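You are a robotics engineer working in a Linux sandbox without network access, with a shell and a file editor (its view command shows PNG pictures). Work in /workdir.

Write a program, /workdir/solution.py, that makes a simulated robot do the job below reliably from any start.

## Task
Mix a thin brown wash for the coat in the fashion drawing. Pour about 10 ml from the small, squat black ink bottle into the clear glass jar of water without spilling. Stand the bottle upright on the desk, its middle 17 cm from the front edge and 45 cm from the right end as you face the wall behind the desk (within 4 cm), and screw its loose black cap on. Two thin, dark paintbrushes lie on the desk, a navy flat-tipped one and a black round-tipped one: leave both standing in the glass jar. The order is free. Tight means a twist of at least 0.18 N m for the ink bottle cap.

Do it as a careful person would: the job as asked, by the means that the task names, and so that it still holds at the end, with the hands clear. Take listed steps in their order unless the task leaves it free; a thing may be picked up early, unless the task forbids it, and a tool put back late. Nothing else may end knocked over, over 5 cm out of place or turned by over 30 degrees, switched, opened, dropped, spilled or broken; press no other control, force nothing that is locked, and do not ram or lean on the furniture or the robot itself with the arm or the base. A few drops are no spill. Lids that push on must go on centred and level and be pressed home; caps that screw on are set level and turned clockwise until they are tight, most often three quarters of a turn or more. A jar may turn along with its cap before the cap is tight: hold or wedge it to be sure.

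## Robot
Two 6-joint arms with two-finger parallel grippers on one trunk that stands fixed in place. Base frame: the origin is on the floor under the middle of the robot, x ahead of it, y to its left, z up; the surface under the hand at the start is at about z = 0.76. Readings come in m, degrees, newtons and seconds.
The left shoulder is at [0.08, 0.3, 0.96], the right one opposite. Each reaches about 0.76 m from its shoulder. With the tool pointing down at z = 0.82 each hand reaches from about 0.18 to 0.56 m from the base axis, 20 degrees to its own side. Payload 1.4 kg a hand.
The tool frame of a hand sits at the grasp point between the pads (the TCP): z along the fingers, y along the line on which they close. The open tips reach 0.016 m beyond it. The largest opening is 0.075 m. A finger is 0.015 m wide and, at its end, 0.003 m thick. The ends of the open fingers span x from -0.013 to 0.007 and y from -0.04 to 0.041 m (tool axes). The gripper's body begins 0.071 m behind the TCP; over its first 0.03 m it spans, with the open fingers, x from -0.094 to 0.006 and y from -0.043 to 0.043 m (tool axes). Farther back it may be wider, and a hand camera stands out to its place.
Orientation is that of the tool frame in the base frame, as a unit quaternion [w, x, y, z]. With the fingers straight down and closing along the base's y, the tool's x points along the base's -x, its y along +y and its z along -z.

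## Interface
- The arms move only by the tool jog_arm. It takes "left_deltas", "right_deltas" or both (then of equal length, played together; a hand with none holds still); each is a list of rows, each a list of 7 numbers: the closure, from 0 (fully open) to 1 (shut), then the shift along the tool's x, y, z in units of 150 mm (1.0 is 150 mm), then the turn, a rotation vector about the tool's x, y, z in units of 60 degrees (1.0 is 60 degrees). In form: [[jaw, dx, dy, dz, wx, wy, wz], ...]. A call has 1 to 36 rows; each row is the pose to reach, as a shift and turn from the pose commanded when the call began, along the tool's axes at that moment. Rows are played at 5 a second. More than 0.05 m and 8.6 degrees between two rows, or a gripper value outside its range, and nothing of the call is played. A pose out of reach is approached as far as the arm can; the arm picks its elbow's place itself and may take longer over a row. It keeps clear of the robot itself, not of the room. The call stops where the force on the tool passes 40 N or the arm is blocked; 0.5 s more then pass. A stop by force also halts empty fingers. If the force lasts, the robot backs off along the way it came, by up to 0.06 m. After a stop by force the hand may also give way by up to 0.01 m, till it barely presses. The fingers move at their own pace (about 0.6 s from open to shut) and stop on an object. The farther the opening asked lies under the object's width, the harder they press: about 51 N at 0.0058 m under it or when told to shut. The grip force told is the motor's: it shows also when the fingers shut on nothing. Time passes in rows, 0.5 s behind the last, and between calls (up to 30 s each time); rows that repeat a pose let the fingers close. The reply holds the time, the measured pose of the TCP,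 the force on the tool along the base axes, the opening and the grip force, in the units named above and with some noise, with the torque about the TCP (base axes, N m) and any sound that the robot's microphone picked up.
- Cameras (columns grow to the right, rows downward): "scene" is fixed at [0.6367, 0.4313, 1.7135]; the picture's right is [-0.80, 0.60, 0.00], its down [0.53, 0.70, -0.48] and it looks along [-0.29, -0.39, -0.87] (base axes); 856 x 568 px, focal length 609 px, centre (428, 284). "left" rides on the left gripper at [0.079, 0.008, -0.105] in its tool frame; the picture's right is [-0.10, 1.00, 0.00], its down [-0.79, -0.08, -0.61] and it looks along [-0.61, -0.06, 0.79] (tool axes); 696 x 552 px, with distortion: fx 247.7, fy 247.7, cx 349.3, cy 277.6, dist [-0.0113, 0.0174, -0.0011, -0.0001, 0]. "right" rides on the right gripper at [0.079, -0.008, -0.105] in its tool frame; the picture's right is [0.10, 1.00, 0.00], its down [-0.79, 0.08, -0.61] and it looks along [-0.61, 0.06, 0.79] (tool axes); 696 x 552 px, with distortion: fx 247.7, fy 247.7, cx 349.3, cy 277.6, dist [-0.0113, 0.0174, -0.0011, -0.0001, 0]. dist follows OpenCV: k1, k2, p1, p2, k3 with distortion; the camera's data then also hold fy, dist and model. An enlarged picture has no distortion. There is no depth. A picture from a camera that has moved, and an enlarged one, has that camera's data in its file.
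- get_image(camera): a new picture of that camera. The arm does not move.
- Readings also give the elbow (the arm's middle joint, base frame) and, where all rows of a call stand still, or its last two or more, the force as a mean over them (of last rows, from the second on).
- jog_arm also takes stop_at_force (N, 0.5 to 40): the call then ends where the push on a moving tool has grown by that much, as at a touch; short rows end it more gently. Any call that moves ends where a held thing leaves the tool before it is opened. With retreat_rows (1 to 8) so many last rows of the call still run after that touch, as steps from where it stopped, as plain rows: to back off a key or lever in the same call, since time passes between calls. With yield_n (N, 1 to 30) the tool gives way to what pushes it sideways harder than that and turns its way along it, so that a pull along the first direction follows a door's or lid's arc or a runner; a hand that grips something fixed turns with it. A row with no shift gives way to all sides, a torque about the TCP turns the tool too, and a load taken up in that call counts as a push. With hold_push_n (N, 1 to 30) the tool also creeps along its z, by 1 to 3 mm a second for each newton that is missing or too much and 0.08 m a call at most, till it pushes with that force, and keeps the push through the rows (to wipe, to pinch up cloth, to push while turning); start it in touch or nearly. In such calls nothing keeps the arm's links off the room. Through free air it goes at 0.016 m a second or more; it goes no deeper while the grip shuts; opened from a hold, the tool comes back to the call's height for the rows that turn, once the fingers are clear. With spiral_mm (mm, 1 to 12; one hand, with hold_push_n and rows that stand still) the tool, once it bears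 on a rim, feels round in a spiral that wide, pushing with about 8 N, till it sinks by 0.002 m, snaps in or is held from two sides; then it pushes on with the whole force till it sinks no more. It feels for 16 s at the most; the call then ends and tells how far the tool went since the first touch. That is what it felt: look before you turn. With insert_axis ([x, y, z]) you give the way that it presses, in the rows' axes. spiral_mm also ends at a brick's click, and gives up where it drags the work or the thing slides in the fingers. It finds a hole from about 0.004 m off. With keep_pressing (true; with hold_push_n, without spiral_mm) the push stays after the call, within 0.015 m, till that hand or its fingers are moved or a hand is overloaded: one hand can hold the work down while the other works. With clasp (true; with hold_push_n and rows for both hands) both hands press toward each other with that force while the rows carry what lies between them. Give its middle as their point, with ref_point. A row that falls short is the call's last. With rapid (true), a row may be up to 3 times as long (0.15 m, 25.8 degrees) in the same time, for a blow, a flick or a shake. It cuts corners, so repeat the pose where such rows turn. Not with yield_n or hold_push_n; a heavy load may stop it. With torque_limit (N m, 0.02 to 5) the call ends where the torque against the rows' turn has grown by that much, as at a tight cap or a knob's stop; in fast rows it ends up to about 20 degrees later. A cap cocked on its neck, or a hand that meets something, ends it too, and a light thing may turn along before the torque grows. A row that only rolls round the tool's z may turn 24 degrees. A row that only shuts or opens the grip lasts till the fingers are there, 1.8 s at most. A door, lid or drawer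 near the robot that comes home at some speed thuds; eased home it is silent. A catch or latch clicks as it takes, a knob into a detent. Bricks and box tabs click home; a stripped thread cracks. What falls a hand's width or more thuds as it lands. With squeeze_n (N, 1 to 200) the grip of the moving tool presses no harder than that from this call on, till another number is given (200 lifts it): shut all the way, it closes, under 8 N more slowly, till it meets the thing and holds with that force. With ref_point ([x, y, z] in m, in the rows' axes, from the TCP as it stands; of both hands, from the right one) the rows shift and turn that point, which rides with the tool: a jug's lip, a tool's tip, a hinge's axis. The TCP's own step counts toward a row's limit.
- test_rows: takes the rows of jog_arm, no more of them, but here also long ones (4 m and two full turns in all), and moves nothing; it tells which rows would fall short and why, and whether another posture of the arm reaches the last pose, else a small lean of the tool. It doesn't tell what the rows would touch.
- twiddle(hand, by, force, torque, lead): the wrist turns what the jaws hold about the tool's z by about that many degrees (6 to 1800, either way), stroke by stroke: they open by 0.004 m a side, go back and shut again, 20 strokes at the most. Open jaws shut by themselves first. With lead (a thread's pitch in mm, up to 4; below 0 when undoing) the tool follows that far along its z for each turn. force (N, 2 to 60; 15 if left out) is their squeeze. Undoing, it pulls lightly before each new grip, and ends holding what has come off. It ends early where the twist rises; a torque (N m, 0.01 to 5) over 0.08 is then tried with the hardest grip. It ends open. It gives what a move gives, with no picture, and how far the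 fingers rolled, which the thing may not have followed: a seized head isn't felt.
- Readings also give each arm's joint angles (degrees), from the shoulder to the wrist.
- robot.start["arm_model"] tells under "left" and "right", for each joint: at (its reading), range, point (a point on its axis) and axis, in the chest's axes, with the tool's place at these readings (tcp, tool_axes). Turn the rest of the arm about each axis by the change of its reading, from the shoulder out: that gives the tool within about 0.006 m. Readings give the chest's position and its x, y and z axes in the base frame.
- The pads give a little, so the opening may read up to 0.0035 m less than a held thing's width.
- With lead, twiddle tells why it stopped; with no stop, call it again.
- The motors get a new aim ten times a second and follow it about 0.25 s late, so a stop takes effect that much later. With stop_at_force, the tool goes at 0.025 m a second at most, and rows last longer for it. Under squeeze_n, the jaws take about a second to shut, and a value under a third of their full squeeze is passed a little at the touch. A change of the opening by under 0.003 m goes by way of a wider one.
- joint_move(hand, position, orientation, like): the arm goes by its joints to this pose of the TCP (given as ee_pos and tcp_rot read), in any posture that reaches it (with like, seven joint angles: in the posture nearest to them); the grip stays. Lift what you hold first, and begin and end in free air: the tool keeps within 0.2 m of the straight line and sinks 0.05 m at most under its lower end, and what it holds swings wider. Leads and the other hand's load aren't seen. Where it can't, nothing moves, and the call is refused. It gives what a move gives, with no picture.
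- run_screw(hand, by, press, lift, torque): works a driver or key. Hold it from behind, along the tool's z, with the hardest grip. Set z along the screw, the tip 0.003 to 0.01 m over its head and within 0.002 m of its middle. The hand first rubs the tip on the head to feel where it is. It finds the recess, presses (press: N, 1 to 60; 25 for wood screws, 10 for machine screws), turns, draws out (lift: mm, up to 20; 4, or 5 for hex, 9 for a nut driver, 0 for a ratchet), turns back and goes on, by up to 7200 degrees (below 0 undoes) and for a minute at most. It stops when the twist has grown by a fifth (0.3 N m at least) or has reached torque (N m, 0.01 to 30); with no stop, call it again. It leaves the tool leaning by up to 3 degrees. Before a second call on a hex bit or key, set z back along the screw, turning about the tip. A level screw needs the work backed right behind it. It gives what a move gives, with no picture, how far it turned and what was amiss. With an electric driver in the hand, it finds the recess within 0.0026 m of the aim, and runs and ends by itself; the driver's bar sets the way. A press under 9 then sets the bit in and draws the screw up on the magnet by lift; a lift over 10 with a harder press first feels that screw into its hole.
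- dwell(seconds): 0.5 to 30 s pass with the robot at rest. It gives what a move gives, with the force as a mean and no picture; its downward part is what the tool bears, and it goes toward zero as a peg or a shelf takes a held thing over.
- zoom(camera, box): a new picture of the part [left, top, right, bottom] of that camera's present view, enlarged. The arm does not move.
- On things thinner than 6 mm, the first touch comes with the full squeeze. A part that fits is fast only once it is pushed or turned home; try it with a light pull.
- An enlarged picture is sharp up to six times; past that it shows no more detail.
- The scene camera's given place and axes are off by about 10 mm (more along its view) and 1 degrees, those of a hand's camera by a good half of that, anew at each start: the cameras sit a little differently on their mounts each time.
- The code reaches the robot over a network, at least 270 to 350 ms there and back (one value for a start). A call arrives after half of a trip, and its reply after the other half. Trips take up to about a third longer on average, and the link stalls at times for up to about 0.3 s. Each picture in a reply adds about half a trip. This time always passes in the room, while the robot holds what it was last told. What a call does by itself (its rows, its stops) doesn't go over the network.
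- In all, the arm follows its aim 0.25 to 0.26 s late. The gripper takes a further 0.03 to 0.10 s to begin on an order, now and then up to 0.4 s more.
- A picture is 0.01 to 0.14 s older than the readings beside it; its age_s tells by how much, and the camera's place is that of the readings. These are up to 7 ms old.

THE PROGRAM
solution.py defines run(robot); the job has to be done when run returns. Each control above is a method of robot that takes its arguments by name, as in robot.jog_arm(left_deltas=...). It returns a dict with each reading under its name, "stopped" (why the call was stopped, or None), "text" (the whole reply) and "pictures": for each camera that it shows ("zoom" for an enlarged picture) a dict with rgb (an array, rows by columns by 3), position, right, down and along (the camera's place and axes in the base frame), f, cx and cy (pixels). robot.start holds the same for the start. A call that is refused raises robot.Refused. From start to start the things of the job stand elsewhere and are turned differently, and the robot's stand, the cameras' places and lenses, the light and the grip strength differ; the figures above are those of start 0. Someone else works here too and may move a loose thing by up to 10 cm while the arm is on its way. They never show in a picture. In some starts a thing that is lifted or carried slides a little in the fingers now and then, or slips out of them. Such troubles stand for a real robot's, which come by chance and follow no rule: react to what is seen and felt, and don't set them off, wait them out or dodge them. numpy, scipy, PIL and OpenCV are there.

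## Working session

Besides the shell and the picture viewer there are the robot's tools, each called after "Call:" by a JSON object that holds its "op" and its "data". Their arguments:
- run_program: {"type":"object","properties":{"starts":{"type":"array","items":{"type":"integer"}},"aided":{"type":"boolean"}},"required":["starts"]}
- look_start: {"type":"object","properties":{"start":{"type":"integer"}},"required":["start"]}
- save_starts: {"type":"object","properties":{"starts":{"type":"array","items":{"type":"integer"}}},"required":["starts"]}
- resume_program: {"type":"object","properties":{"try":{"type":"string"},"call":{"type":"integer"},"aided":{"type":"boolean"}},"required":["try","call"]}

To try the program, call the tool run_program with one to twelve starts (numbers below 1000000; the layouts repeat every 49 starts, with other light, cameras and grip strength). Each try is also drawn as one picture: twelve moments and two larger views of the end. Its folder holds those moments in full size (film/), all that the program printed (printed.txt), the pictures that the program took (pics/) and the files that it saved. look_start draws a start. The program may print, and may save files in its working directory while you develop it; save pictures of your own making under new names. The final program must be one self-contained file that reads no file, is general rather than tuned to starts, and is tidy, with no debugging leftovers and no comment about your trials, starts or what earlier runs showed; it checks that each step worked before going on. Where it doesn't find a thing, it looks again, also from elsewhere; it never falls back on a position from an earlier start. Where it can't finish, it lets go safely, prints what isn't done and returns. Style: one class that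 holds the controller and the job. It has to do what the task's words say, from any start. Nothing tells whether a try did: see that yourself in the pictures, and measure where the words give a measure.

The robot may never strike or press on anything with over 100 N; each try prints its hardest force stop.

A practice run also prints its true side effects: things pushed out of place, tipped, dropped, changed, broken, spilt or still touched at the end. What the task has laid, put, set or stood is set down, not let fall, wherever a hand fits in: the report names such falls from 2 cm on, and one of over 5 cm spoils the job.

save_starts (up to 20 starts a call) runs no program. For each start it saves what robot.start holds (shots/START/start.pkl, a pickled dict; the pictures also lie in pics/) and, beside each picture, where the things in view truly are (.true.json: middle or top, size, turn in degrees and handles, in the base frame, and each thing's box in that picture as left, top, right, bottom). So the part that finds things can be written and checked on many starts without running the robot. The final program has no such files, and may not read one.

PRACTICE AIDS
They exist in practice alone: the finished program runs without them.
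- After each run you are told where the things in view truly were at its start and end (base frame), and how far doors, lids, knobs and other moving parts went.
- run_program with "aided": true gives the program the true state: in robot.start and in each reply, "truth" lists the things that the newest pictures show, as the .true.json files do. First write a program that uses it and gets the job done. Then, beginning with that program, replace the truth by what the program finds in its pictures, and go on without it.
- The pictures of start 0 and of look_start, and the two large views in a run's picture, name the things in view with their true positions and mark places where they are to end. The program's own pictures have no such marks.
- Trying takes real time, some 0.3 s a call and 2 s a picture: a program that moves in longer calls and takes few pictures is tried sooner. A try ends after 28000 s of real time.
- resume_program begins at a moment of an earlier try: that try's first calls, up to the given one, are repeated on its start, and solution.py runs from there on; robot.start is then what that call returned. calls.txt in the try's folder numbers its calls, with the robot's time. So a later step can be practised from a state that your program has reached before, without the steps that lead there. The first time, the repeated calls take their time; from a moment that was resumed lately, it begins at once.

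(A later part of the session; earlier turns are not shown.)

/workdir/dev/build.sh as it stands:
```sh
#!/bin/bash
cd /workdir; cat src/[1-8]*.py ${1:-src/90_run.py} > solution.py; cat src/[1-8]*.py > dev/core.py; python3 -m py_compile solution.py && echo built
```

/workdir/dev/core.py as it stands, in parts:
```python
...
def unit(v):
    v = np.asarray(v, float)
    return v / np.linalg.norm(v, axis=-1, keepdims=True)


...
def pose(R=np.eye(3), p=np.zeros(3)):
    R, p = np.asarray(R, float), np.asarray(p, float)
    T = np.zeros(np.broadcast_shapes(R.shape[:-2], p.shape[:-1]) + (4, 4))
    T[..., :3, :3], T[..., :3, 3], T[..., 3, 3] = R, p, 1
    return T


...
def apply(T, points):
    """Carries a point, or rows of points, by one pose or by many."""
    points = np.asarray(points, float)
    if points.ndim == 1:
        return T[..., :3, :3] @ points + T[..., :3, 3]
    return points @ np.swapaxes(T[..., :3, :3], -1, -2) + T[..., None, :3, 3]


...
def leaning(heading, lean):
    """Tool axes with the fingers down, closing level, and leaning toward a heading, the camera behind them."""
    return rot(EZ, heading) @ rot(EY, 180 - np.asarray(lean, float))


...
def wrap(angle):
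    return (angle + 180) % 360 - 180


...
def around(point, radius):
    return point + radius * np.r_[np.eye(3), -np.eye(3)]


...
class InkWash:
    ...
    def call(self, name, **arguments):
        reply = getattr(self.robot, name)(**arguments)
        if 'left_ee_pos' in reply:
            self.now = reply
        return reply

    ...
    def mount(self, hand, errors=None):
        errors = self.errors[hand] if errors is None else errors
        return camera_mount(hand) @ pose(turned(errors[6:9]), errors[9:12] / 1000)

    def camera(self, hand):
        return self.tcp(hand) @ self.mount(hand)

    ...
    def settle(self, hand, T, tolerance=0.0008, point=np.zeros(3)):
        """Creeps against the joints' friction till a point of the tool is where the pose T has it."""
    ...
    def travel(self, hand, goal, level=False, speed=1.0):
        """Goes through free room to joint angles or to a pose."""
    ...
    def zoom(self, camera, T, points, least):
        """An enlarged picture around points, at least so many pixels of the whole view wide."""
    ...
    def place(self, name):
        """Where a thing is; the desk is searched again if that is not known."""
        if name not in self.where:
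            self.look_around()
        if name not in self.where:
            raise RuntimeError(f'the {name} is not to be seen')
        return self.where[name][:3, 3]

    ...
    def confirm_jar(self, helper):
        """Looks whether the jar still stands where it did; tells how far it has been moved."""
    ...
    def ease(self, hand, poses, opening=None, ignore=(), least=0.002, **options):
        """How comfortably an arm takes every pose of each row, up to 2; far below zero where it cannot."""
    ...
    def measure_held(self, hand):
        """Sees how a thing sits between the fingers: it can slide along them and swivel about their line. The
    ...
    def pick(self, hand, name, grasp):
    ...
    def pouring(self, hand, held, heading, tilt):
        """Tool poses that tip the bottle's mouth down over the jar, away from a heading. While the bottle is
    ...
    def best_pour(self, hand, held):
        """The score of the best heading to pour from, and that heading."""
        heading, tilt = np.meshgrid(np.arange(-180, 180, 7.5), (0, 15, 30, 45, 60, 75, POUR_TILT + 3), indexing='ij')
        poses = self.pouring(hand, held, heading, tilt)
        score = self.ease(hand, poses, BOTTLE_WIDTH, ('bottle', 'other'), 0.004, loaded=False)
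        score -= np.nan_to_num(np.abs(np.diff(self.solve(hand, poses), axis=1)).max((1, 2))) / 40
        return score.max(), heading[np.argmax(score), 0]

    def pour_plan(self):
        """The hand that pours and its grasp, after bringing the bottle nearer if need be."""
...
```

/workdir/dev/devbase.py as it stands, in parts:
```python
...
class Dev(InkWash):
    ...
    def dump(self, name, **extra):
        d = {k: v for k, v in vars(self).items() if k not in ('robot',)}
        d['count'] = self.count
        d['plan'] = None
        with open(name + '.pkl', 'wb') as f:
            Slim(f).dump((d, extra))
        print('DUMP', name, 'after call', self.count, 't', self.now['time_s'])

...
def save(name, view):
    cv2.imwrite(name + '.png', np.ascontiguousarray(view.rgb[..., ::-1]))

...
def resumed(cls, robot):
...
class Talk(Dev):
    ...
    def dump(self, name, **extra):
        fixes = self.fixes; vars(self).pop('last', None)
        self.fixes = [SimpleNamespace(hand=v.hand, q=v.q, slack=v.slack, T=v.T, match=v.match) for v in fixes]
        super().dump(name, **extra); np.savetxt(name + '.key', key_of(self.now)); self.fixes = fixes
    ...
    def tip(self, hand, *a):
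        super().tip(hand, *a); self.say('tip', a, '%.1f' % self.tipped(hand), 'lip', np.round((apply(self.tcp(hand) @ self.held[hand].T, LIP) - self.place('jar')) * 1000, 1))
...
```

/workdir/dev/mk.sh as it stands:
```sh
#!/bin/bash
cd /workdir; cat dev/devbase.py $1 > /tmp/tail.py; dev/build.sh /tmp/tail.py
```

```bash
cd /workdir && for s in 4 23 5 2 43; do echo == $s; grep -n -m1 -A22 '> pour' runs/017_start$s/printed.txt | cut -c1-220; done; ls runs/017_start4; cat runs/017_start4/calls.txt | sed -n 56,95p | cut -c1-200
```

```text
== 4
3:[58 125s] > pour
4-[58 125s] > pick right bottle
5-[59 125s] jar moved 0.8 [0.507 0.093 0.76 ] ([0.503, 0.09, 0.814], 42.0, 0)
6-[63 153s] close right bottle  sup 0.90 [ 0.1  0.4 -0.6] [ 0. -0. -0.] at [ 0.498 -0.368  0.759] tilt 0.0 ([0.491, -0.372, 0.784], 77.0, 0)
7-[69 161s] close right bottle  sup 0.82 [ 0.5 -0.1  0.7] [ 0. -0. -0.] at [ 0.498 -0.368  0.76 ] tilt 0.0 ([0.491, -0.372, 0.784], 77.0, 0)
8-[75 170s] shut right bottle 0.0448 49.8 M [0.0, 0.02, 0.02]
9-[75 170s] hold right bottle 0.0448 49.8 lean 0 F [2.8, 0.0, -0.6]
10-[77 172s] close right bottle held sup 0.89 [-0.4 -0.1  0.7] [0.  0.3 0. ] at [ 0.498 -0.368  0.79 ] tilt 0.3 ([0.49, -0.372, 0.812], 77.0, 0)
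11-[79 179s] jar moved 0.1 [0.507 0.093 0.76 ] ([0.503, 0.09, 0.814], 42.0, 0)
12-[80 179s] close right bottle held sup 0.86 [-0.5 -0.1  0.8] [0.  0.3 0. ] at [ 0.404 -0.009  0.88 ] tilt 0.8 ([0.401, -0.012, 0.904], -161.0, 0)
13-[81 185s] tip (np.float64(7.5), 55, 0.6) 54.6 lip [  7.5   1.1 150.5]
14-[82 185s] close right bottle held sup 0.89 [-0.4 -0.1  0.5] [0.  0.3 0. ] at [0.558 0.1   0.89 ] tilt 54.3 ([0.535, 0.095, 0.905], -152.0, 54)
15-[83 189s] tip (np.float64(7.5), 70, 0.3) 69.7 lip [  8.8   1.3 145.8]
16-[85 203s] tip (np.float64(7.5), 82, 0.06) 82.0 lip [  7.2   1.5 138.5]
17-[86 203s] close right bottle held sup 0.98 [-0.6 -0.1  0.7] [0.  0.5 0. ] at [0.561 0.101 0.901] tilt 81.5 ([0.535, 0.093, 0.907], -116.0, 82)
18-[88 214s] tip (np.float64(7.5), 90.5, 0.06) 90.2 lip [  7.3   0.2 128.3]
19-[90 227s] tip (np.float64(7.5), 0, 0.6) 0.7 lip [-111.8 -101.   161.7]
20-[90 227s] > put right
21-[91 227s] close right bottle held sup 0.86 [-0.6 -0.1  0.8] [0.  0.4 0. ] at [ 0.403 -0.007  0.874] tilt 1.0 ([0.4, -0.01, 0.898], -160.0, 1)
22-[93 231s] close right bottle held sup 0.86 [-0.6 -0.1  0.8] [0.  0.5 0. ] at [ 0.453 -0.196  0.794] tilt 0.9 ([0.448, -0.198, 0.818], -148.0, 1)
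23-[98 239s] press 4 [-4.6, -0.5, 4.5] M [-0.05, -0.07, -0.01] z -1.7
24-[99 240s] press 0.5 [0.6, 1.1, -0.3] M [-0.05, 0.03, -0.04] z -0.4
25-[99 240s] > let_go right
== 23
3:[59 133s] > pour
4-[59 133s] > pick right bottle
5-[60 133s] jar moved 1.3 [0.418 0.116 0.76 ] ([0.422, 0.117, 0.814], -177.0, 0)
6-[64 165s] close right bottle  sup 0.79 [ 1.4 -1.2  0.6] [ 0. -0. -0.] at [ 0.392 -0.326  0.761] tilt 0.0 ([0.397, -0.324, 0.784], 180.0, 0)
7-[68 171s] close right bottle  sup 0.80 [-0.4  0.7 -0.7] [ 0. -0.  0.] at [ 0.391 -0.325  0.76 ] tilt 0.0 ([0.397, -0.324, 0.784], 180.0, 0)
8-[71 177s] shut right bottle 0.0445 60.0 M [0.01, -0.04, 0.01]
9-[71 177s] hold right bottle 0.0445 60.0 lean 0 F [-2.4, 0.9, 0.3]
10-[73 179s] close right bottle held sup 0.87 [-0.5 -0.1 -0.5] [ 0.   0.5 -0. ] at [ 0.389 -0.324  0.789] tilt 0.8 ([0.395, -0.323, 0.813], 180.0, 1)
11-[79 199s] jar moved 1.0 [0.418 0.115 0.76 ] ([0.422, 0.117, 0.814], -177.0, 0)
12-[80 199s] close right bottle held sup 0.86 [-0.6 -0.  -0.2] [0.  0.1 0. ] at [0.362 0.035 0.879] tilt 0.3 ([0.367, 0.036, 0.903], -56.0, 0)
13-[81 204s] tip (np.float64(15.0), 55, 0.6) 54.4 lip [  7.4   2.1 150.2]
14-[82 204s] close right bottle held sup 0.86 [-0.5 -0.  -0.5] [ 0.   0.3 -0. ] at [0.469 0.128 0.889] tilt 54.1 ([0.453, 0.125, 0.903], -63.0, 55)
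15-[83 208s] tip (np.float64(15.0), 70, 0.3) 69.9 lip [  6.9   0.3 143.4]
16-[88 225s] tip (np.float64(15.0), 82, 0.06) 81.4 lip [  6.5   1.7 134.9]
17-[89 225s] close right bottle held sup 0.62 [-0.9 -0.1  0. ] [ 0.  -0.4  0. ] at [0.472 0.129 0.896] tilt 81.8 ([0.454, 0.124, 0.902], -72.0, 82)
18-[91 237s] tip (np.float64(15.0), 90.5, 0.06) 90.5 lip [  7.8   1.4 128.5]
19-[93 250s] tip (np.float64(15.0), 0, 0.6) 0.3 lip [-63.8 -79.5 167.3]
20-[93 250s] > put right
21-[94 250s] close right bottle held sup 0.86 [-0.7 -0.  -0.2] [0.  0.3 0. ] at [0.363 0.037 0.879] tilt 0.2 ([0.368, 0.039, 0.904], -55.0, 1)
22-[96 255s] close right bottle held sup 0.88 [-0.7 -0.  -0.4] [-0.   0.5 -0. ] at [ 0.378 -0.152  0.789] tilt 1.2 ([0.383, -0.15, 0.813], 0.0, 1)
23-[99 261s] press 4 [0.8, 0.8, 4.9] M [-0.04, -0.02, 0.01] z -0.9
24-[100 263s] press 0.5 [0.5, 0.3, -1.2] M [-0.03, -0.01, 0.0] z 0.1
25-[100 263s] > let_go right
== 5
3:[58 122s] > pour
4-[58 122s] > carry bottle
5-[58 122s] > pick right bottle
6-[59 122s] jar moved 0.7 [ 0.477 -0.128  0.76 ] ([0.483, -0.129, 0.814], 174.0, 0)
7-[65 159s] close right bottle  sup 0.64 [ 2.2 -0.5 -1.6] [-0.  0.  0.] at [ 0.73  -0.223  0.758] tilt 0.0 ([0.734, -0.225, 0.784], 180.0, 0)
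8-[70 166s] close right bottle  sup 0.68 [ 0.8 -0.1  1.1] [-0.  0.  0.] at [ 0.731 -0.223  0.759] tilt 0.0 ([0.734, -0.225, 0.784], 180.0, 0)
9-[74 172s] shut right bottle 0.0446 56.9 M [0.03, -0.06, 0.01]
10-[74 172s] hold right bottle 0.0446 56.9 lean 49 F [-1.4, -0.4, 0.0]
11-[75 175s] > put right
12-[76 175s] close right bottle held sup 0.70 [-1.5  0.2  0.5] [-0.1  0.5  0. ] at [ 0.717 -0.222  0.779] tilt 1.2 ([0.721, -0.224, 0.802], -180.0, 1)
13-[78 184s] close right bottle held sup 0.72 [-2.2  0.1  0.5] [-0.   0.7 -0. ] at [0.377 0.141 0.79 ] tilt 0.8 ([0.381, 0.14, 0.814], -180.0, 1)
14-[84 192s] press 4 [2.3, 5.4, 4.1] M [0.03, 0.17, 0.03] z -1.8
15-[85 194s] press 0.5 [-3.2, -9.7, 1.2] M [0.06, 0.05, 0.07] z -0.8
16-[85 194s] > let_go right
17-[87 197s] press 0 [-0.4, -0.6, 0.1] M [0.01, -0.02, 0.0] z 21.5
18-[89 199s] close right bottle  sup 0.71 [-1.   0.2  0.1] [-0.  0.  0.] at [0.392 0.137 0.76 ] tilt 0.0 ([0.395, 0.136, 0.784], 180.0, 0)
19-[89 199s] > pick left bottle
20-[91 208s] jar moved 0.1 [ 0.477 -0.128  0.76 ] ([0.483, -0.129, 0.814], 174.0, 0)
21-[96 218s] close left bottle  sup 0.83 [-2.2 -0.7  0.7] [ 0. -0.  0.] at [0.389 0.137 0.76 ] tilt 0.0 ([0.395, 0.136, 0.784], 180.0, 0)
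22-[100 224s] close left bottle  sup 0.80 [-0.8 -0.5 -0.2] [-0. -0. -0.] at [0.389 0.137 0.76 ] tilt 0.0 ([0.395, 0.136, 0.784], 180.0, 0)
23-[109 235s] shut left bottle 0.0444 56.7 M [-0.02, 0.01, 0.03]
24-[109 235s] hold left bottle 0.0444 56.7 lean 0 F [0.3, 0.7, 0.8]
25-[111 237s] close left bottle held sup 0.86 [ 0.1 -0.2 -0.5] [ 0. -0.  0.] at [0.387 0.138 0.79 ] tilt 0.8 ([0.393, 0.137, 0.813], 180.0, 1)
== 2
3:[59 131s] > pour
4-[59 131s] > pick right bottle
5-[60 131s] jar moved 0.3 [ 0.388 -0.052  0.76 ] ([0.391, -0.056, 0.814], 138.0, 0)
6-[64 166s] close right bottle  sup 0.93 [ 0.1  0.3 -1.3] [0. 0. 0.] at [ 0.52  -0.231  0.759] tilt 0.0 ([0.521, -0.237, 0.784], 170.0, 0)
7-[67 170s] close right bottle  sup 0.79 [-0.7 -0.   0.1] [0. 0. 0.] at [ 0.519 -0.231  0.759] tilt 0.0 ([0.521, -0.237, 0.784], 170.0, 0)
8-[76 182s] shut right bottle 0.0446 57.8 M [0.01, 0.01, -0.02]
9-[76 182s] hold right bottle 0.0446 57.8 lean 8 F [3.0, -0.3, -0.5]
10-[78 184s] close right bottle held sup 0.87 [-0.3  0.   1.7] [-0.   0.5 -0. ] at [ 0.517 -0.231  0.79 ] tilt 0.7 ([0.518, -0.237, 0.813], 170.0, 0)
11-[80 191s] jar moved 0.1 [ 0.388 -0.052  0.76 ] ([0.391, -0.056, 0.814], 138.0, 0)
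12-[81 191s] close right bottle held sup 0.88 [-0.6 -0.   1.9] [0.  0.8 0. ] at [ 0.343 -0.103  0.879] tilt 0.9 ([0.346, -0.108, 0.903], -91.0, 1)
13-[82 197s] tip (np.float64(0.0), 55, 0.6) 54.8 lip [  8.3  -0.1 154.6]
14-[83 197s] close right bottle held sup 0.94 [-0.7 -0.   1.9] [ 0.   0.8 -0. ] at [ 0.44  -0.052  0.895] tilt 54.0 ([0.423, -0.056, 0.909], -90.0, 55)
15-[84 201s] tip (np.float64(0.0), 70, 0.3) 69.5 lip [  7.2  -0.7 145.3]
16-[86 214s] tip (np.float64(0.0), 82, 0.06) 82.0 lip [  7.2  -0.2 136. ]
17-[87 214s] close right bottle held sup 0.67 [0.  0.1 0.9] [-0.   0.3 -0. ] at [ 0.444 -0.052  0.899] tilt 81.7 ([0.422, -0.057, 0.903], -90.0, 82)
18-[89 227s] tip (np.float64(0.0), 90.5, 0.06) 90.2 lip [  7.8   0.2 129.2]
19-[91 240s] tip (np.float64(0.0), 0, 0.6) 0.3 lip [-56.9 -48.5 166. ]
20-[91 240s] > put right
21-[92 240s] close right bottle held sup 0.88 [-0.6 -0.   1.9] [0.  0.7 0. ] at [ 0.341 -0.101  0.88 ] tilt 0.5 ([0.343, -0.105, 0.903], -90.0, 0)
22-[94 245s] close right bottle held sup 0.87 [-0.3 -0.   1.7] [-0.   0.5 -0. ] at [ 0.368 -0.266  0.793] tilt 0.7 ([0.368, -0.271, 0.817], -160.0, 0)
23-[97 251s] press 4 [1.6, 0.0, 6.0] M [-0.15, 0.06, -0.05] z -2.5
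24-[98 253s] press 0.5 [-1.6, 0.1, 0.1] M [0.02, -0.03, -0.03] z -1.7
25-[98 253s] > let_go right
== 43
3:[57 129s] > pour
4-[57 129s] > pick left bottle
5-[58 129s] jar moved 0.5 [0.308 0.211 0.76 ] ([0.311, 0.211, 0.814], -176.0, 0)
6-[62 160s] close left bottle  sup 0.81 [1.  0.1 0.2] [ 0. -0. -0.] at [0.446 0.237 0.76 ] tilt 0.0 ([0.448, 0.238, 0.784], -33.0, 0)
7-[67 166s] close left bottle  sup 0.68 [ 0.1 -0.1 -0.4] [ 0. -0.  0.] at [0.446 0.237 0.76 ] tilt 0.0 ([0.448, 0.238, 0.784], -33.0, 0)
8-[69 171s] shut left bottle 0.0447 60.0 M [-0.14, 0.03, 0.0]
9-[69 171s] hold left bottle 0.0447 60.0 lean 8 F [-0.2, 0.6, 3.3]
10-[71 173s] close left bottle held sup 0.71 [-0.2 -0.1  0.7] [ 0.   0.4 -0. ] at [0.443 0.237 0.788] tilt 0.8 ([0.445, 0.237, 0.811], -33.0, 1)
11-[73 178s] jar moved 0.1 [0.308 0.211 0.76 ] ([0.311, 0.211, 0.814], -176.0, 0)
12-[74 178s] close left bottle held sup 0.76 [-0.2 -0.   0.5] [ 0.   0.7 -0. ] at [0.236 0.22  0.877] tilt 0.6 ([0.24, 0.22, 0.9], -15.0, 0)
13-[75 183s] tip (np.float64(-82.5), 55, 0.6) 54.8 lip [  0.2  -8.9 154.2]
14-[76 183s] close left bottle held sup 0.71 [-0.3 -0.1  0.5] [ 0.   0.8 -0. ] at [0.313 0.158 0.894] tilt 54.0 ([0.315, 0.177, 0.908], -6.0, 54)
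15-[77 186s] tip (np.float64(-82.5), 70, 0.3) 69.5 lip [  1.   -8.5 145.4]
16-[78 194s] tip (np.float64(-82.5), 82, 0.06) 81.4 lip [  0.4  -7.9 134.8]
17-[79 194s] close left bottle held sup 0.47 [-0.9 -0.2  0.3] [ 0.1 -0.3  0. ] at [0.314 0.155 0.896] tilt 81.7 ([0.315, 0.178, 0.899], 4.0, 81)
18-[80 203s] tip (np.float64(-82.5), 90.5, 0.06) 90.2 lip [  0.5  -7.5 128.9]
19-[82 215s] tip (np.float64(-82.5), 0, 0.6) 0.3 lip [-75.1  19.8 164.6]
20-[82 215s] > put left
21-[83 215s] close left bottle held sup 0.79 [-1.6 -0.   0.6] [0.  1.1 0. ] at [0.233 0.223 0.877] tilt 1.1 ([0.237, 0.221, 0.9], -12.0, 1)
22-[85 222s] close left bottle held sup 0.73 [-2.3 -0.1  0.9] [0.  0.6 0. ] at [0.415 0.172 0.794] tilt 0.7 ([0.42, 0.172, 0.818], 78.0, 1)
23-[91 231s] press 4 [-7.1, 1.6, 4.4] M [0.0, -0.16, 0.01] z -0.9
24-[92 232s] press 0.5 [1.3, -0.3, 0.7] M [0.03, 0.03, 0.0] z 0.1
25-[92 232s] > let_go left
c063_0_bottl.png
c069_0_bottl.png
c077_0_bottl.png
c080_0_bottl.png
c082_0_bottl.png
c086_0_bottl.png
c091_0_bottl.png
c093_0_bottl.png
c103_0_bottl.png
c107_0_cap.png
c126_0_cap.png
calls.txt
film
film.png
pics
pour058.key
pour058.pkl
printed.txt
solution.py
start_cap103.key
start_cap103.pkl
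start_cap130.key
start_cap130.pkl
start_cap212.key
start_cap212.pkl
start_cap252.key
start_cap252.pkl
start_cap331.key
start_cap331.pkl
trouble126.key
trouble126.pkl
trouble210.key
trouble210.pkl
trouble250.key
trouble250.pkl
trouble329.key
trouble329.pkl
56 120.0 s dwell
57 120.4 s get_image
58 124.8 s jog_arm
59 147.3 s zoom
60 152.0 s jog_arm
61 153.1 s jog_arm
62 153.4 s get_image
63 154.3 s zoom
64 156.8 s jog_arm
65 158.0 s jog_arm
66 159.0 s jog_arm
67 160.1 s jog_arm
68 161.1 s jog_arm
69 161.4 s zoom
70 163.1 s jog_arm
71 164.1 s jog_arm
72 165.2 s jog_arm
73 166.3 s jog_arm
74 167.3 s jog_arm
75 169.7 s jog_arm
76 171.8 s jog_arm
77 172.1 s zoom
78 179.3 s jog_arm
79 179.6 s zoom
80 180.2 s zoom
81 184.8 s jog_arm
82 185.2 s zoom
83 189.4 s jog_arm
84 196.2 s jog_arm
85 203.1 s jog_arm
86 203.4 s zoom
87 208.8 s jog_arm
88 213.8 s jog_arm
89 219.7 s dwell
90 227.3 s jog_arm
91 227.6 s zoom
92 231.4 s jog_arm
93 231.8 s zoom
94 233.8 s jog_arm
95 234.8 s jog_arm
```

```bash
cd /workdir && cat > dev/e7.py <<'EOF'

def film_pose(job, hand, point, heading):
    n = 30000; r = job.random
    R = leaning(r.uniform(-180, 180, n), r.uniform(20, 110, n)) @ rot(EZ, r.uniform(-60, 60, n))
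    az = heading + r.choice((-90, 90), n) + r.normal(0, 20, n)
    sight = unit(rot(EZ, az)[..., 0] - r.uniform(0.0, 0.35, n)[:, None] * EZ)
    cameras = point - sight * r.uniform(0.2, 0.3, (n, 1))
    poses = pose(R, cameras - R @ job.mount(hand)[:3, 3])
    seen = apply(inv(poses @ job.mount(hand)), point)
    ok = (np.abs(seen[:, 0]) < 0.5 * seen[:, 2]) & (np.abs(seen[:, 1] / seen[:, 2] + 0.45) < 0.3)
    poses = poses[ok]
    score = job.ease(hand, poses[:, None], least=0.04) - np.abs(wrap(2 * (az[ok] - heading - 90))) / 100 + sight[ok, 2]
    print('film', score.max(), sight[ok][np.argmax(score)])
    return poses[np.argmax(score)]


def run(robot):
    job = resumed(Talk, robot)[0]
    hand, grasp = job.pour_plan()
    job.pick(hand, 'bottle', grasp)
    job.measure_held(hand)
    score, heading = job.best_pour(hand, job.held[hand])
    job.travel(hand, job.pouring(hand, job.held[hand], heading, np.zeros(())), level=True, speed=0.7)
    job.confirm_jar(OTHER[hand])
    job.measure_held(hand)
    job.tip(hand, heading, 55, 0.6)
    job.measure_held(hand)
    job.travel(OTHER[hand], film_pose(job, OTHER[hand], job.place('jar') + 0.1 * EZ, heading))
    job.call('dwell', seconds=0.5)
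    v = job.zoom(OTHER[hand], job.camera(OTHER[hand]), around(job.place('jar') + 0.09 * EZ, 0.09), 116); save('side', v)
    job.dump('tipped%03d' % job.count, hand=hand, heading=heading)
EOF
dev/mk.sh dev/e7.py
```

```text
built
```

Call:
{"op": "resume_program", "data": {"try": "017_start4", "call": 58, "aided": true}}

```text
start 4: the program ran to its end; ended at 170 s after 26 calls; force stops 0; side effects: ink tipped; ink is still touched; picture: runs/020_start4/film.png
truly, at the start (base frame, m): ink bottle middle [0.491, -0.372, 0.784], turned 77.0 degrees; jar of clean water middle [0.503, 0.09, 0.814], turned 42.0 degrees; front right of the desk top [0.43, -0.35, 0.76], turned -90.0 degrees; navy flat brush middle [0.369, 0.02, 0.763], turned -90.0 degrees; black round brush middle [0.53, 0.22, 0.763], turned 90.0 degrees; green sketching pencil middle [0.605, -0.314, 0.764], turned 7.0 degrees; blunt red pencil middle [0.637, -0.325, 0.764], turned 6.0 degrees; eraser middle [0.6, -0.5, 0.766], turned -70.0 degrees; cap of the olive green tube middle [0.613, 0.589, 0.775], turned -101.0 degrees; coat study middle [0.745, 0.188, 0.76], its own corners [[0.598, 0.295, 0.76], [0.595, 0.085, 0.76], [0.892, 0.081, 0.76], [0.895, 0.291, 0.76]], 100% lying open; hair dryer middle [0.785, -0.421, 0.787], turned -91.0 degrees; green paint palette middle [0.755, 0.402, 0.762], turned -91.0 degrees; tube of olive green paint middle [0.666, 0.579, 0.768], turned -101.0 degrees; long yellow brush middle [0.706, -0.056, 0.765], turned 132.0 degrees; charcoal pencil middle [0.728, -0.082, 0.764], turned -37.0 degrees; navy fine liner middle [0.706, -0.04, 0.765], turned -48.0 degrees
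truly, at the end (base frame, m): ink bottle middle [0.535, 0.095, 0.907], turned -153.0 degrees; jar of clean water middle [0.503, 0.09, 0.814], turned 42.0 degrees; front right of the desk top [0.43, -0.35, 0.76], turned -90.0 degrees; navy flat brush middle [0.369, 0.02, 0.763], turned -90.0 degrees; black round brush middle [0.53, 0.22, 0.763], turned 90.0 degrees; ink bottle cap middle [0.714, -0.008, 0.766], turned -90.0 degrees; navy fine liner middle [0.706, -0.04, 0.765], turned -48.0 degrees; long yellow brush middle [0.706, -0.056, 0.765], turned 132.0 degrees; coat study middle [0.745, 0.188, 0.76], its own corners [[0.598, 0.295, 0.76], [0.595, 0.085, 0.76], [0.892, 0.081, 0.76], [0.895, 0.291, 0.76]], 100% lying open; cap of the burnt sienna tube middle [0.643, 0.419, 0.772], turned -90.0 degrees; charcoal pencil middle [0.728, -0.082, 0.764], turned -37.0 degrees; white pastel pencil middle [0.755, -0.086, 0.764], turned -30.0 degrees; green paint palette middle [0.755, 0.402, 0.762], turned -91.0 degrees; rinse cup middle [0.858, 0.233, 0.807], turned -90.0 degrees; cap of the olive green tube middle [0.613, 0.589, 0.775], turned -101.0 degrees; tube of olive green paint middle [0.666, 0.579, 0.768], turned -101.0 degrees
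truly, parts that move: hair dryer's key slides from 0 (shut) to 2 (open) mm: -0 at the start, -0 to -0 on the way, -0 at the end; warm lamp head turns from -35 (shut) to 35 (open) degrees: -0 at the start, -0 to -0 on the way, -0 at the end
resuming /workdir/runs/017_start4/pour058.key 0.00020000000000000573
[58 125s] > pick right bottle
[59 125s] jar moved 0.7 [0.507 0.093 0.76 ] ([0.503, 0.09, 0.814], 42.0, 0)
[63 131s] close right bottle  sup 0.89 [ 0.5  0.2 -0.6] [ 0. -0.  0.] at [ 0.498 -0.368  0.759] tilt 0.0 ([0.491, -0.372, 0.784], 77.0, 0)
[68 138s] close right bottle  sup 0.81 [-0.  -0.2  0.6] [0. 0. 0.] at [ 0.498 -0.368  0.76 ] tilt 0.0 ([0.491, -0.372, 0.784], 77.0, 0)
[74 147s] shut right bottle 0.0448 49.7 M [0.02, 0.04, 0.0]
[74 147s] hold right bottle 0.0448 49.7 lean 0 F [1.1, -0.7, -0.3]
[76 149s] close right bottle held sup 0.85 [ 1.3 -0.1  0.2] [0.  0.5 0. ] at [ 0.495 -0.368  0.79 ] tilt 0.9 ([0.488, -0.372, 0.814], 77.0, 0)
[78 156s] jar moved 0.0 [0.507 0.093 0.76 ] ([0.503, 0.09, 0.814], 42.0, 0)
[79 156s] close right bottle held sup 0.88 [ 1.1 -0.2  0.8] [ 0.1  0.4 -0. ] at [ 0.409 -0.012  0.88 ] tilt 0.8 ([0.406, -0.015, 0.904], -161.0, 0)
[80 162s] tip (np.float64(7.5), 55, 0.6) 54.5 lip [  6.9   1.3 150.8]
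[81 162s] close right bottle held sup 0.89 [ 1.2 -0.2  0.4] [0.  0.7 0. ] at [0.558 0.1   0.892] tilt 53.9 ([0.535, 0.095, 0.907], -153.0, 55)
film 1.9308787151889422 [ 0.179 -0.984 -0.013]
DUMP tipped084 after call 84 t 169.6
```

View /workdir/runs/020_start4/side.png

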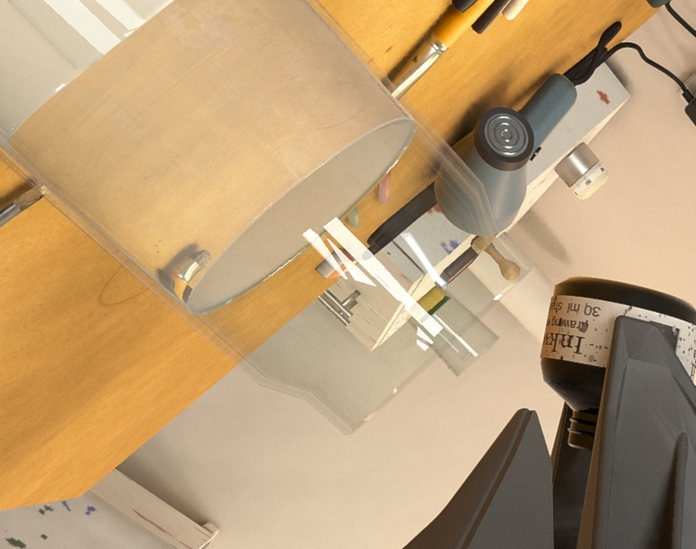

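```bash
cd /workdir; tail -4 runs/020_start4/calls.txt
```

```text
81 162.4 s zoom
82 168.2 s jog_arm
83 169.6 s dwell
84 169.9 s zoom
```

```bash
cd /workdir && cat > dev/e8.py <<'EOF'

def run(robot):
    job, ex = resumed(Talk, robot); hand, heading = ex['hand'], ex['heading']; o = OTHER[hand]
    def snap(tag):
        v = job.zoom(o, job.camera(o), around(job.place('jar') + 0.1 * EZ, 0.06), 116); save('side%03d_%s' % (job.count, tag), v)
    job.tip(hand, heading, 70, 0.3)
    job.settle(hand, job.pouring(hand, job.held[hand], heading, np.array(70.0)), 0.0015)
    snap('70')
    for a in (74, 77, 80, 82):
        job.tip(hand, heading, a, 0.06); snap(str(a))
    for a in (85, 88, 90.5):
        job.tip(hand, heading, a, 0.06); snap(str(a))
    job.call('dwell', seconds=2); snap('d2')
    job.call('dwell', seconds=3); snap('d5')
    job.tip(hand, heading, 70, 0.6); snap('b70')
    job.tip(hand, heading, 50, 0.6); snap('b50')
EOF
dev/mk.sh dev/e8.py
```

```text
built
```

Call:
{"op": "resume_program", "data": {"try": "020_start4", "call": 84}}

```text
start 4: the program ran to its end; ended at 224 s after 25 calls; force stops 0; side effects: ink tipped; ink is still touched; picture: runs/021_start4/film.png
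truly, at the start (base frame, m): ink bottle middle [0.491, -0.372, 0.784], turned 77.0 degrees; jar of clean water middle [0.503, 0.09, 0.814], turned 42.0 degrees; front right of the desk top [0.43, -0.35, 0.76], turned -90.0 degrees; navy flat brush middle [0.369, 0.02, 0.763], turned -90.0 degrees; black round brush middle [0.53, 0.22, 0.763], turned 90.0 degrees; green sketching pencil middle [0.605, -0.314, 0.764], turned 7.0 degrees; blunt red pencil middle [0.637, -0.325, 0.764], turned 6.0 degrees; eraser middle [0.6, -0.5, 0.766], turned -70.0 degrees; cap of the olive green tube middle [0.613, 0.589, 0.775], turned -101.0 degrees; coat study middle [0.745, 0.188, 0.76], its own corners [[0.598, 0.295, 0.76], [0.595, 0.085, 0.76], [0.892, 0.081, 0.76], [0.895, 0.291, 0.76]], 100% lying open; hair dryer middle [0.785, -0.421, 0.787], turned -91.0 degrees; green paint palette middle [0.755, 0.402, 0.762], turned -91.0 degrees; tube of olive green paint middle [0.666, 0.579, 0.768], turned -101.0 degrees; long yellow brush middle [0.706, -0.056, 0.765], turned 132.0 degrees; charcoal pencil middle [0.728, -0.082, 0.764], turned -37.0 degrees; navy fine liner middle [0.706, -0.04, 0.765], turned -48.0 degrees
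truly, at the end (base frame, m): ink bottle middle [0.536, 0.096, 0.918], turned -154.0 degrees; jar of clean water middle [0.503, 0.09, 0.814], turned 42.0 degrees; front right of the desk top [0.43, -0.35, 0.76], turned -90.0 degrees; navy flat brush middle [0.369, 0.02, 0.763], turned -90.0 degrees; black round brush middle [0.53, 0.22, 0.763], turned 90.0 degrees; ink bottle cap middle [0.714, -0.008, 0.766], turned -90.0 degrees; navy fine liner middle [0.706, -0.04, 0.765], turned -48.0 degrees; cap of the burnt sienna tube middle [0.643, 0.419, 0.772], turned -90.0 degrees; long yellow brush middle [0.706, -0.056, 0.765], turned 132.0 degrees; coat study middle [0.745, 0.188, 0.76], its own corners [[0.598, 0.295, 0.76], [0.595, 0.085, 0.76], [0.892, 0.081, 0.76], [0.895, 0.291, 0.76]], 100% lying open; charcoal pencil middle [0.728, -0.082, 0.764], turned -37.0 degrees; white pastel pencil middle [0.755, -0.086, 0.764], turned -30.0 degrees; green paint palette middle [0.755, 0.402, 0.762], turned -91.0 degrees; rinse cup middle [0.858, 0.233, 0.807], turned -90.0 degrees; cap of the olive green tube middle [0.613, 0.589, 0.775], turned -101.0 degrees; tube of olive green paint middle [0.666, 0.579, 0.768], turned -101.0 degrees
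truly, parts that move: hair dryer's key slides from 0 (shut) to 2 (open) mm: -0 at the start, -0 to -0 on the way, -0 at the end
resuming /workdir/runs/020_start4/tipped084.key 0.0002999999999999947
[85 174s] tip (np.float64(7.5), 70, 0.3) 69.9 lip [  9.   -0.  144.9]
[88 181s] tip (np.float64(7.5), 74, 0.06) 74.0 lip [  7.1   2.6 145.2]
[90 186s] tip (np.float64(7.5), 77, 0.06) 76.9 lip [  8.5  -0.5 141.2]
[92 190s] tip (np.float64(7.5), 80, 0.06) 79.7 lip [  8.    0.3 138.1]
[94 194s] tip (np.float64(7.5), 82, 0.06) 81.8 lip [  7.7   1.1 137.2]
[96 200s] tip (np.float64(7.5), 85, 0.06) 84.9 lip [  7.9  -0.4 133.6]
[98 204s] tip (np.float64(7.5), 88, 0.06) 88.2 lip [  8.6  -0.3 132.1]
[100 208s] tip (np.float64(7.5), 90.5, 0.06) 90.2 lip [  7.7   1.3 130.4]
[106 220s] tip (np.float64(7.5), 70, 0.6) 70.0 lip [  5.5   1.9 139.2]
[108 224s] tip (np.float64(7.5), 50, 0.6) 50.5 lip [  7.6   2.2 162.5]
```

```bash
cd /workdir && ls runs/021_start4/side*; cat dev/mont.py | head -20; dev/py dev/mont.py view/a.png 4 0.62 runs/021_start4/side*.png
```

```text
runs/021_start4/side087_70.png
runs/021_start4/side089_74.png
runs/021_start4/side091_77.png
runs/021_start4/side093_80.png
runs/021_start4/side095_82.png
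runs/021_start4/side097_85.png
runs/021_start4/side099_88.png
runs/021_start4/side101_90.5.png
runs/021_start4/side103_d2.png
runs/021_start4/side105_d5.png
runs/021_start4/side107_b70.png
runs/021_start4/side109_b50.png
import sys,cv2,numpy as np
def mont(files,out,cols=2,scale=1.0,labels=None):
    ims=[]
    for i,f in enumerate(files):
        im=cv2.imread(f) if isinstance(f,str) else f
        if scale!=1: im=cv2.resize(im,None,fx=scale,fy=scale,interpolation=cv2.INTER_AREA if scale<1 else cv2.INTER_CUBIC)
        im=np.ascontiguousarray(im)
        lab=labels[i] if labels else (f[-28:] if isinstance(f,str) else str(i))
        cv2.putText(im,lab,(4,14),cv2.FONT_HERSHEY_SIMPLEX,0.45,(0,255,255),1,cv2.LINE_AA)
        ims.append(im)
    H=max(i.shape[0] for i in ims);W=max(i.shape[1] for i in ims)
    rows=(len(ims)+cols-1)//cols
    M=np.zeros((rows*H,cols*W,3),np.uint8)
    for k,im in enumerate(ims):
        r,c=divmod(k,cols); M[r*H:r*H+im.shape[0],c*W:c*W+im.shape[1]]=im
    cv2.imwrite(out,M)
if __name__=='__main__':
    mont(sys.argv[4:],sys.argv[1],int(sys.argv[2]),float(sys.argv[3]))
```

View /workdir/view/a.png

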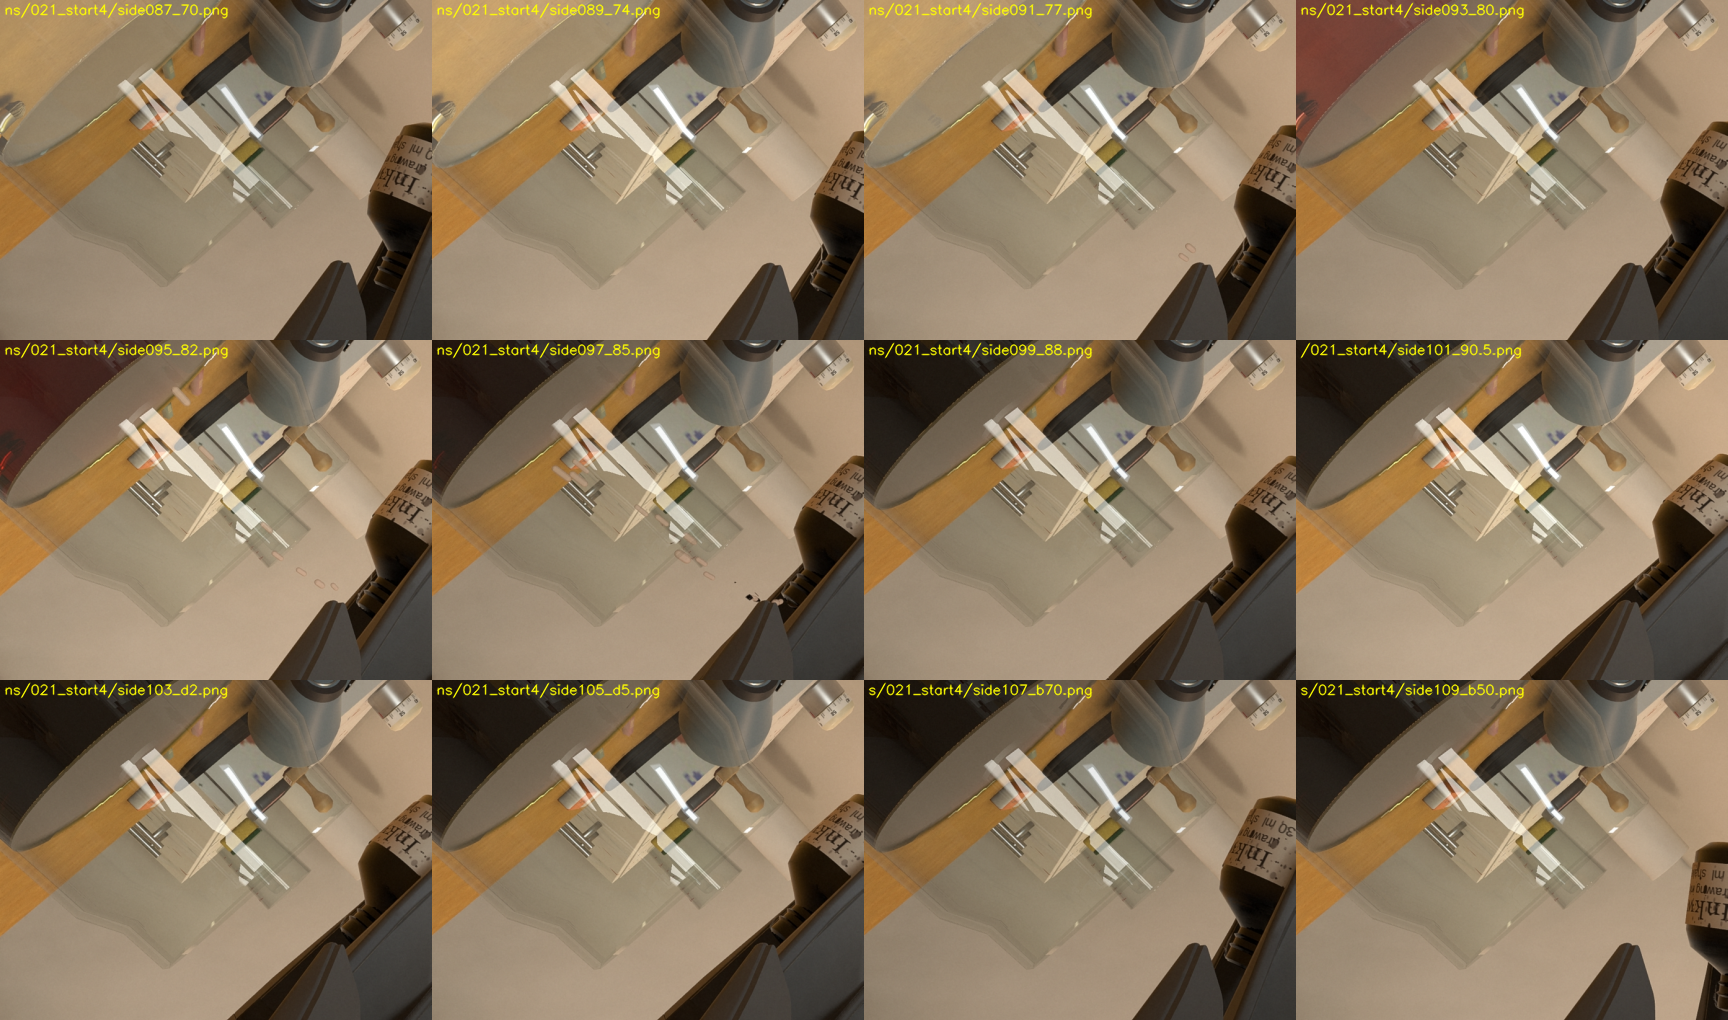

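```bash
cd /workdir && cat > dev/e8.py <<'EOF'

def run(robot):
    job, ex = resumed(Talk, robot); hand, heading = ex['hand'], ex['heading']; o = OTHER[hand]
    def snap(tag):
        v = job.zoom(o, job.camera(o), around(job.place('jar') + 0.1 * EZ, 0.06), 116); save('side%03d_%s' % (job.count, tag), v)
    job.tip(hand, heading, 70, 0.3)
    job.settle(hand, job.pouring(hand, job.held[hand], heading, np.array(70.0)), 0.0015)
    job.tip(hand, heading, 82, 0.06)
    snap('82')
    job.tip(hand, heading, POUR_TILT, 0.06)
    job.call('dwell', seconds=5)
    job.tip(hand, heading, 50, 0.6)
EOF
dev/mk.sh dev/e8.py
```

```text
built
```

Call:
{"op": "resume_program", "data": {"try": "020_start4", "call": 84}}

```text
start 4: the program ran to its end; ended at 212 s after 10 calls; force stops 0; side effects: ink tipped; ink is still touched; something was spilt; picture: runs/022_start4/film.png
truly, at the start (base frame, m): ink bottle middle [0.491, -0.372, 0.784], turned 77.0 degrees; jar of clean water middle [0.503, 0.09, 0.814], turned 42.0 degrees; front right of the desk top [0.43, -0.35, 0.76], turned -90.0 degrees; navy flat brush middle [0.369, 0.02, 0.763], turned -90.0 degrees; black round brush middle [0.53, 0.22, 0.763], turned 90.0 degrees; green sketching pencil middle [0.605, -0.314, 0.764], turned 7.0 degrees; blunt red pencil middle [0.637, -0.325, 0.764], turned 6.0 degrees; eraser middle [0.6, -0.5, 0.766], turned -70.0 degrees; cap of the olive green tube middle [0.613, 0.589, 0.775], turned -101.0 degrees; coat study middle [0.745, 0.188, 0.76], its own corners [[0.598, 0.295, 0.76], [0.595, 0.085, 0.76], [0.892, 0.081, 0.76], [0.895, 0.291, 0.76]], 100% lying open; hair dryer middle [0.785, -0.421, 0.787], turned -91.0 degrees; green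 paint palette middle [0.755, 0.402, 0.762], turned -91.0 degrees; tube of olive green paint middle [0.666, 0.579, 0.768], turned -101.0 degrees; long yellow brush middle [0.706, -0.056, 0.765], turned 132.0 degrees; charcoal pencil middle [0.728, -0.082, 0.764], turned -37.0 degrees; navy fine liner middle [0.706, -0.04, 0.765], turned -48.0 degrees
truly, at the end (base frame, m): ink bottle middle [0.534, 0.097, 0.917], turned -154.0 degrees; jar of clean water middle [0.503, 0.09, 0.814], turned 42.0 degrees; front right of the desk top [0.43, -0.35, 0.76], turned -90.0 degrees; navy flat brush middle [0.369, 0.02, 0.763], turned -90.0 degrees; black round brush middle [0.53, 0.22, 0.763], turned 90.0 degrees; ink bottle cap middle [0.714, -0.008, 0.766], turned -90.0 degrees; navy fine liner middle [0.706, -0.04, 0.765], turned -48.0 degrees; cap of the burnt sienna tube middle [0.643, 0.419, 0.772], turned -90.0 degrees; long yellow brush middle [0.706, -0.056, 0.765], turned 132.0 degrees; coat study middle [0.745, 0.188, 0.76], its own corners [[0.598, 0.295, 0.76], [0.595, 0.085, 0.76], [0.892, 0.081, 0.76], [0.895, 0.291, 0.76]], 100% lying open; charcoal pencil middle [0.728, -0.082, 0.764], turned -37.0 degrees; white pastel pencil middle [0.755, -0.086, 0.764], turned -30.0 degrees; green paint palette middle [0.755, 0.402, 0.762], turned -91.0 degrees; rinse cup middle [0.858, 0.233, 0.807], turned -90.0 degrees; tube of olive green paint middle [0.666, 0.579, 0.768], turned -101.0 degrees; wide red brush middle [0.928, 0.086, 0.765], turned 2.0 degrees
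resuming /workdir/runs/020_start4/tipped084.key 0.00040000000000006697
[85 174s] tip (np.float64(7.5), 70, 0.3) 70.0 lip [  9.6   1.2 147.8]
[89 190s] tip (np.float64(7.5), 82, 0.06) 81.9 lip [  7.6   2.1 140.5]
[92 201s] tip (np.float64(7.5), 90.5, 0.06) 90.2 lip [  7.7  -0.1 128.7]
[94 211s] tip (np.float64(7.5), 50, 0.6) 50.4 lip [  6.3   3.2 161.2]
```

```bash
cd /workdir && dev/py dev/mont.py view/a.png 2 1.25 runs/022_start4/side*.png runs/021_start4/side091_77.png runs/021_start4/side095_82.png runs/021_start4/side097_85.png
```

```text
(no output)
```

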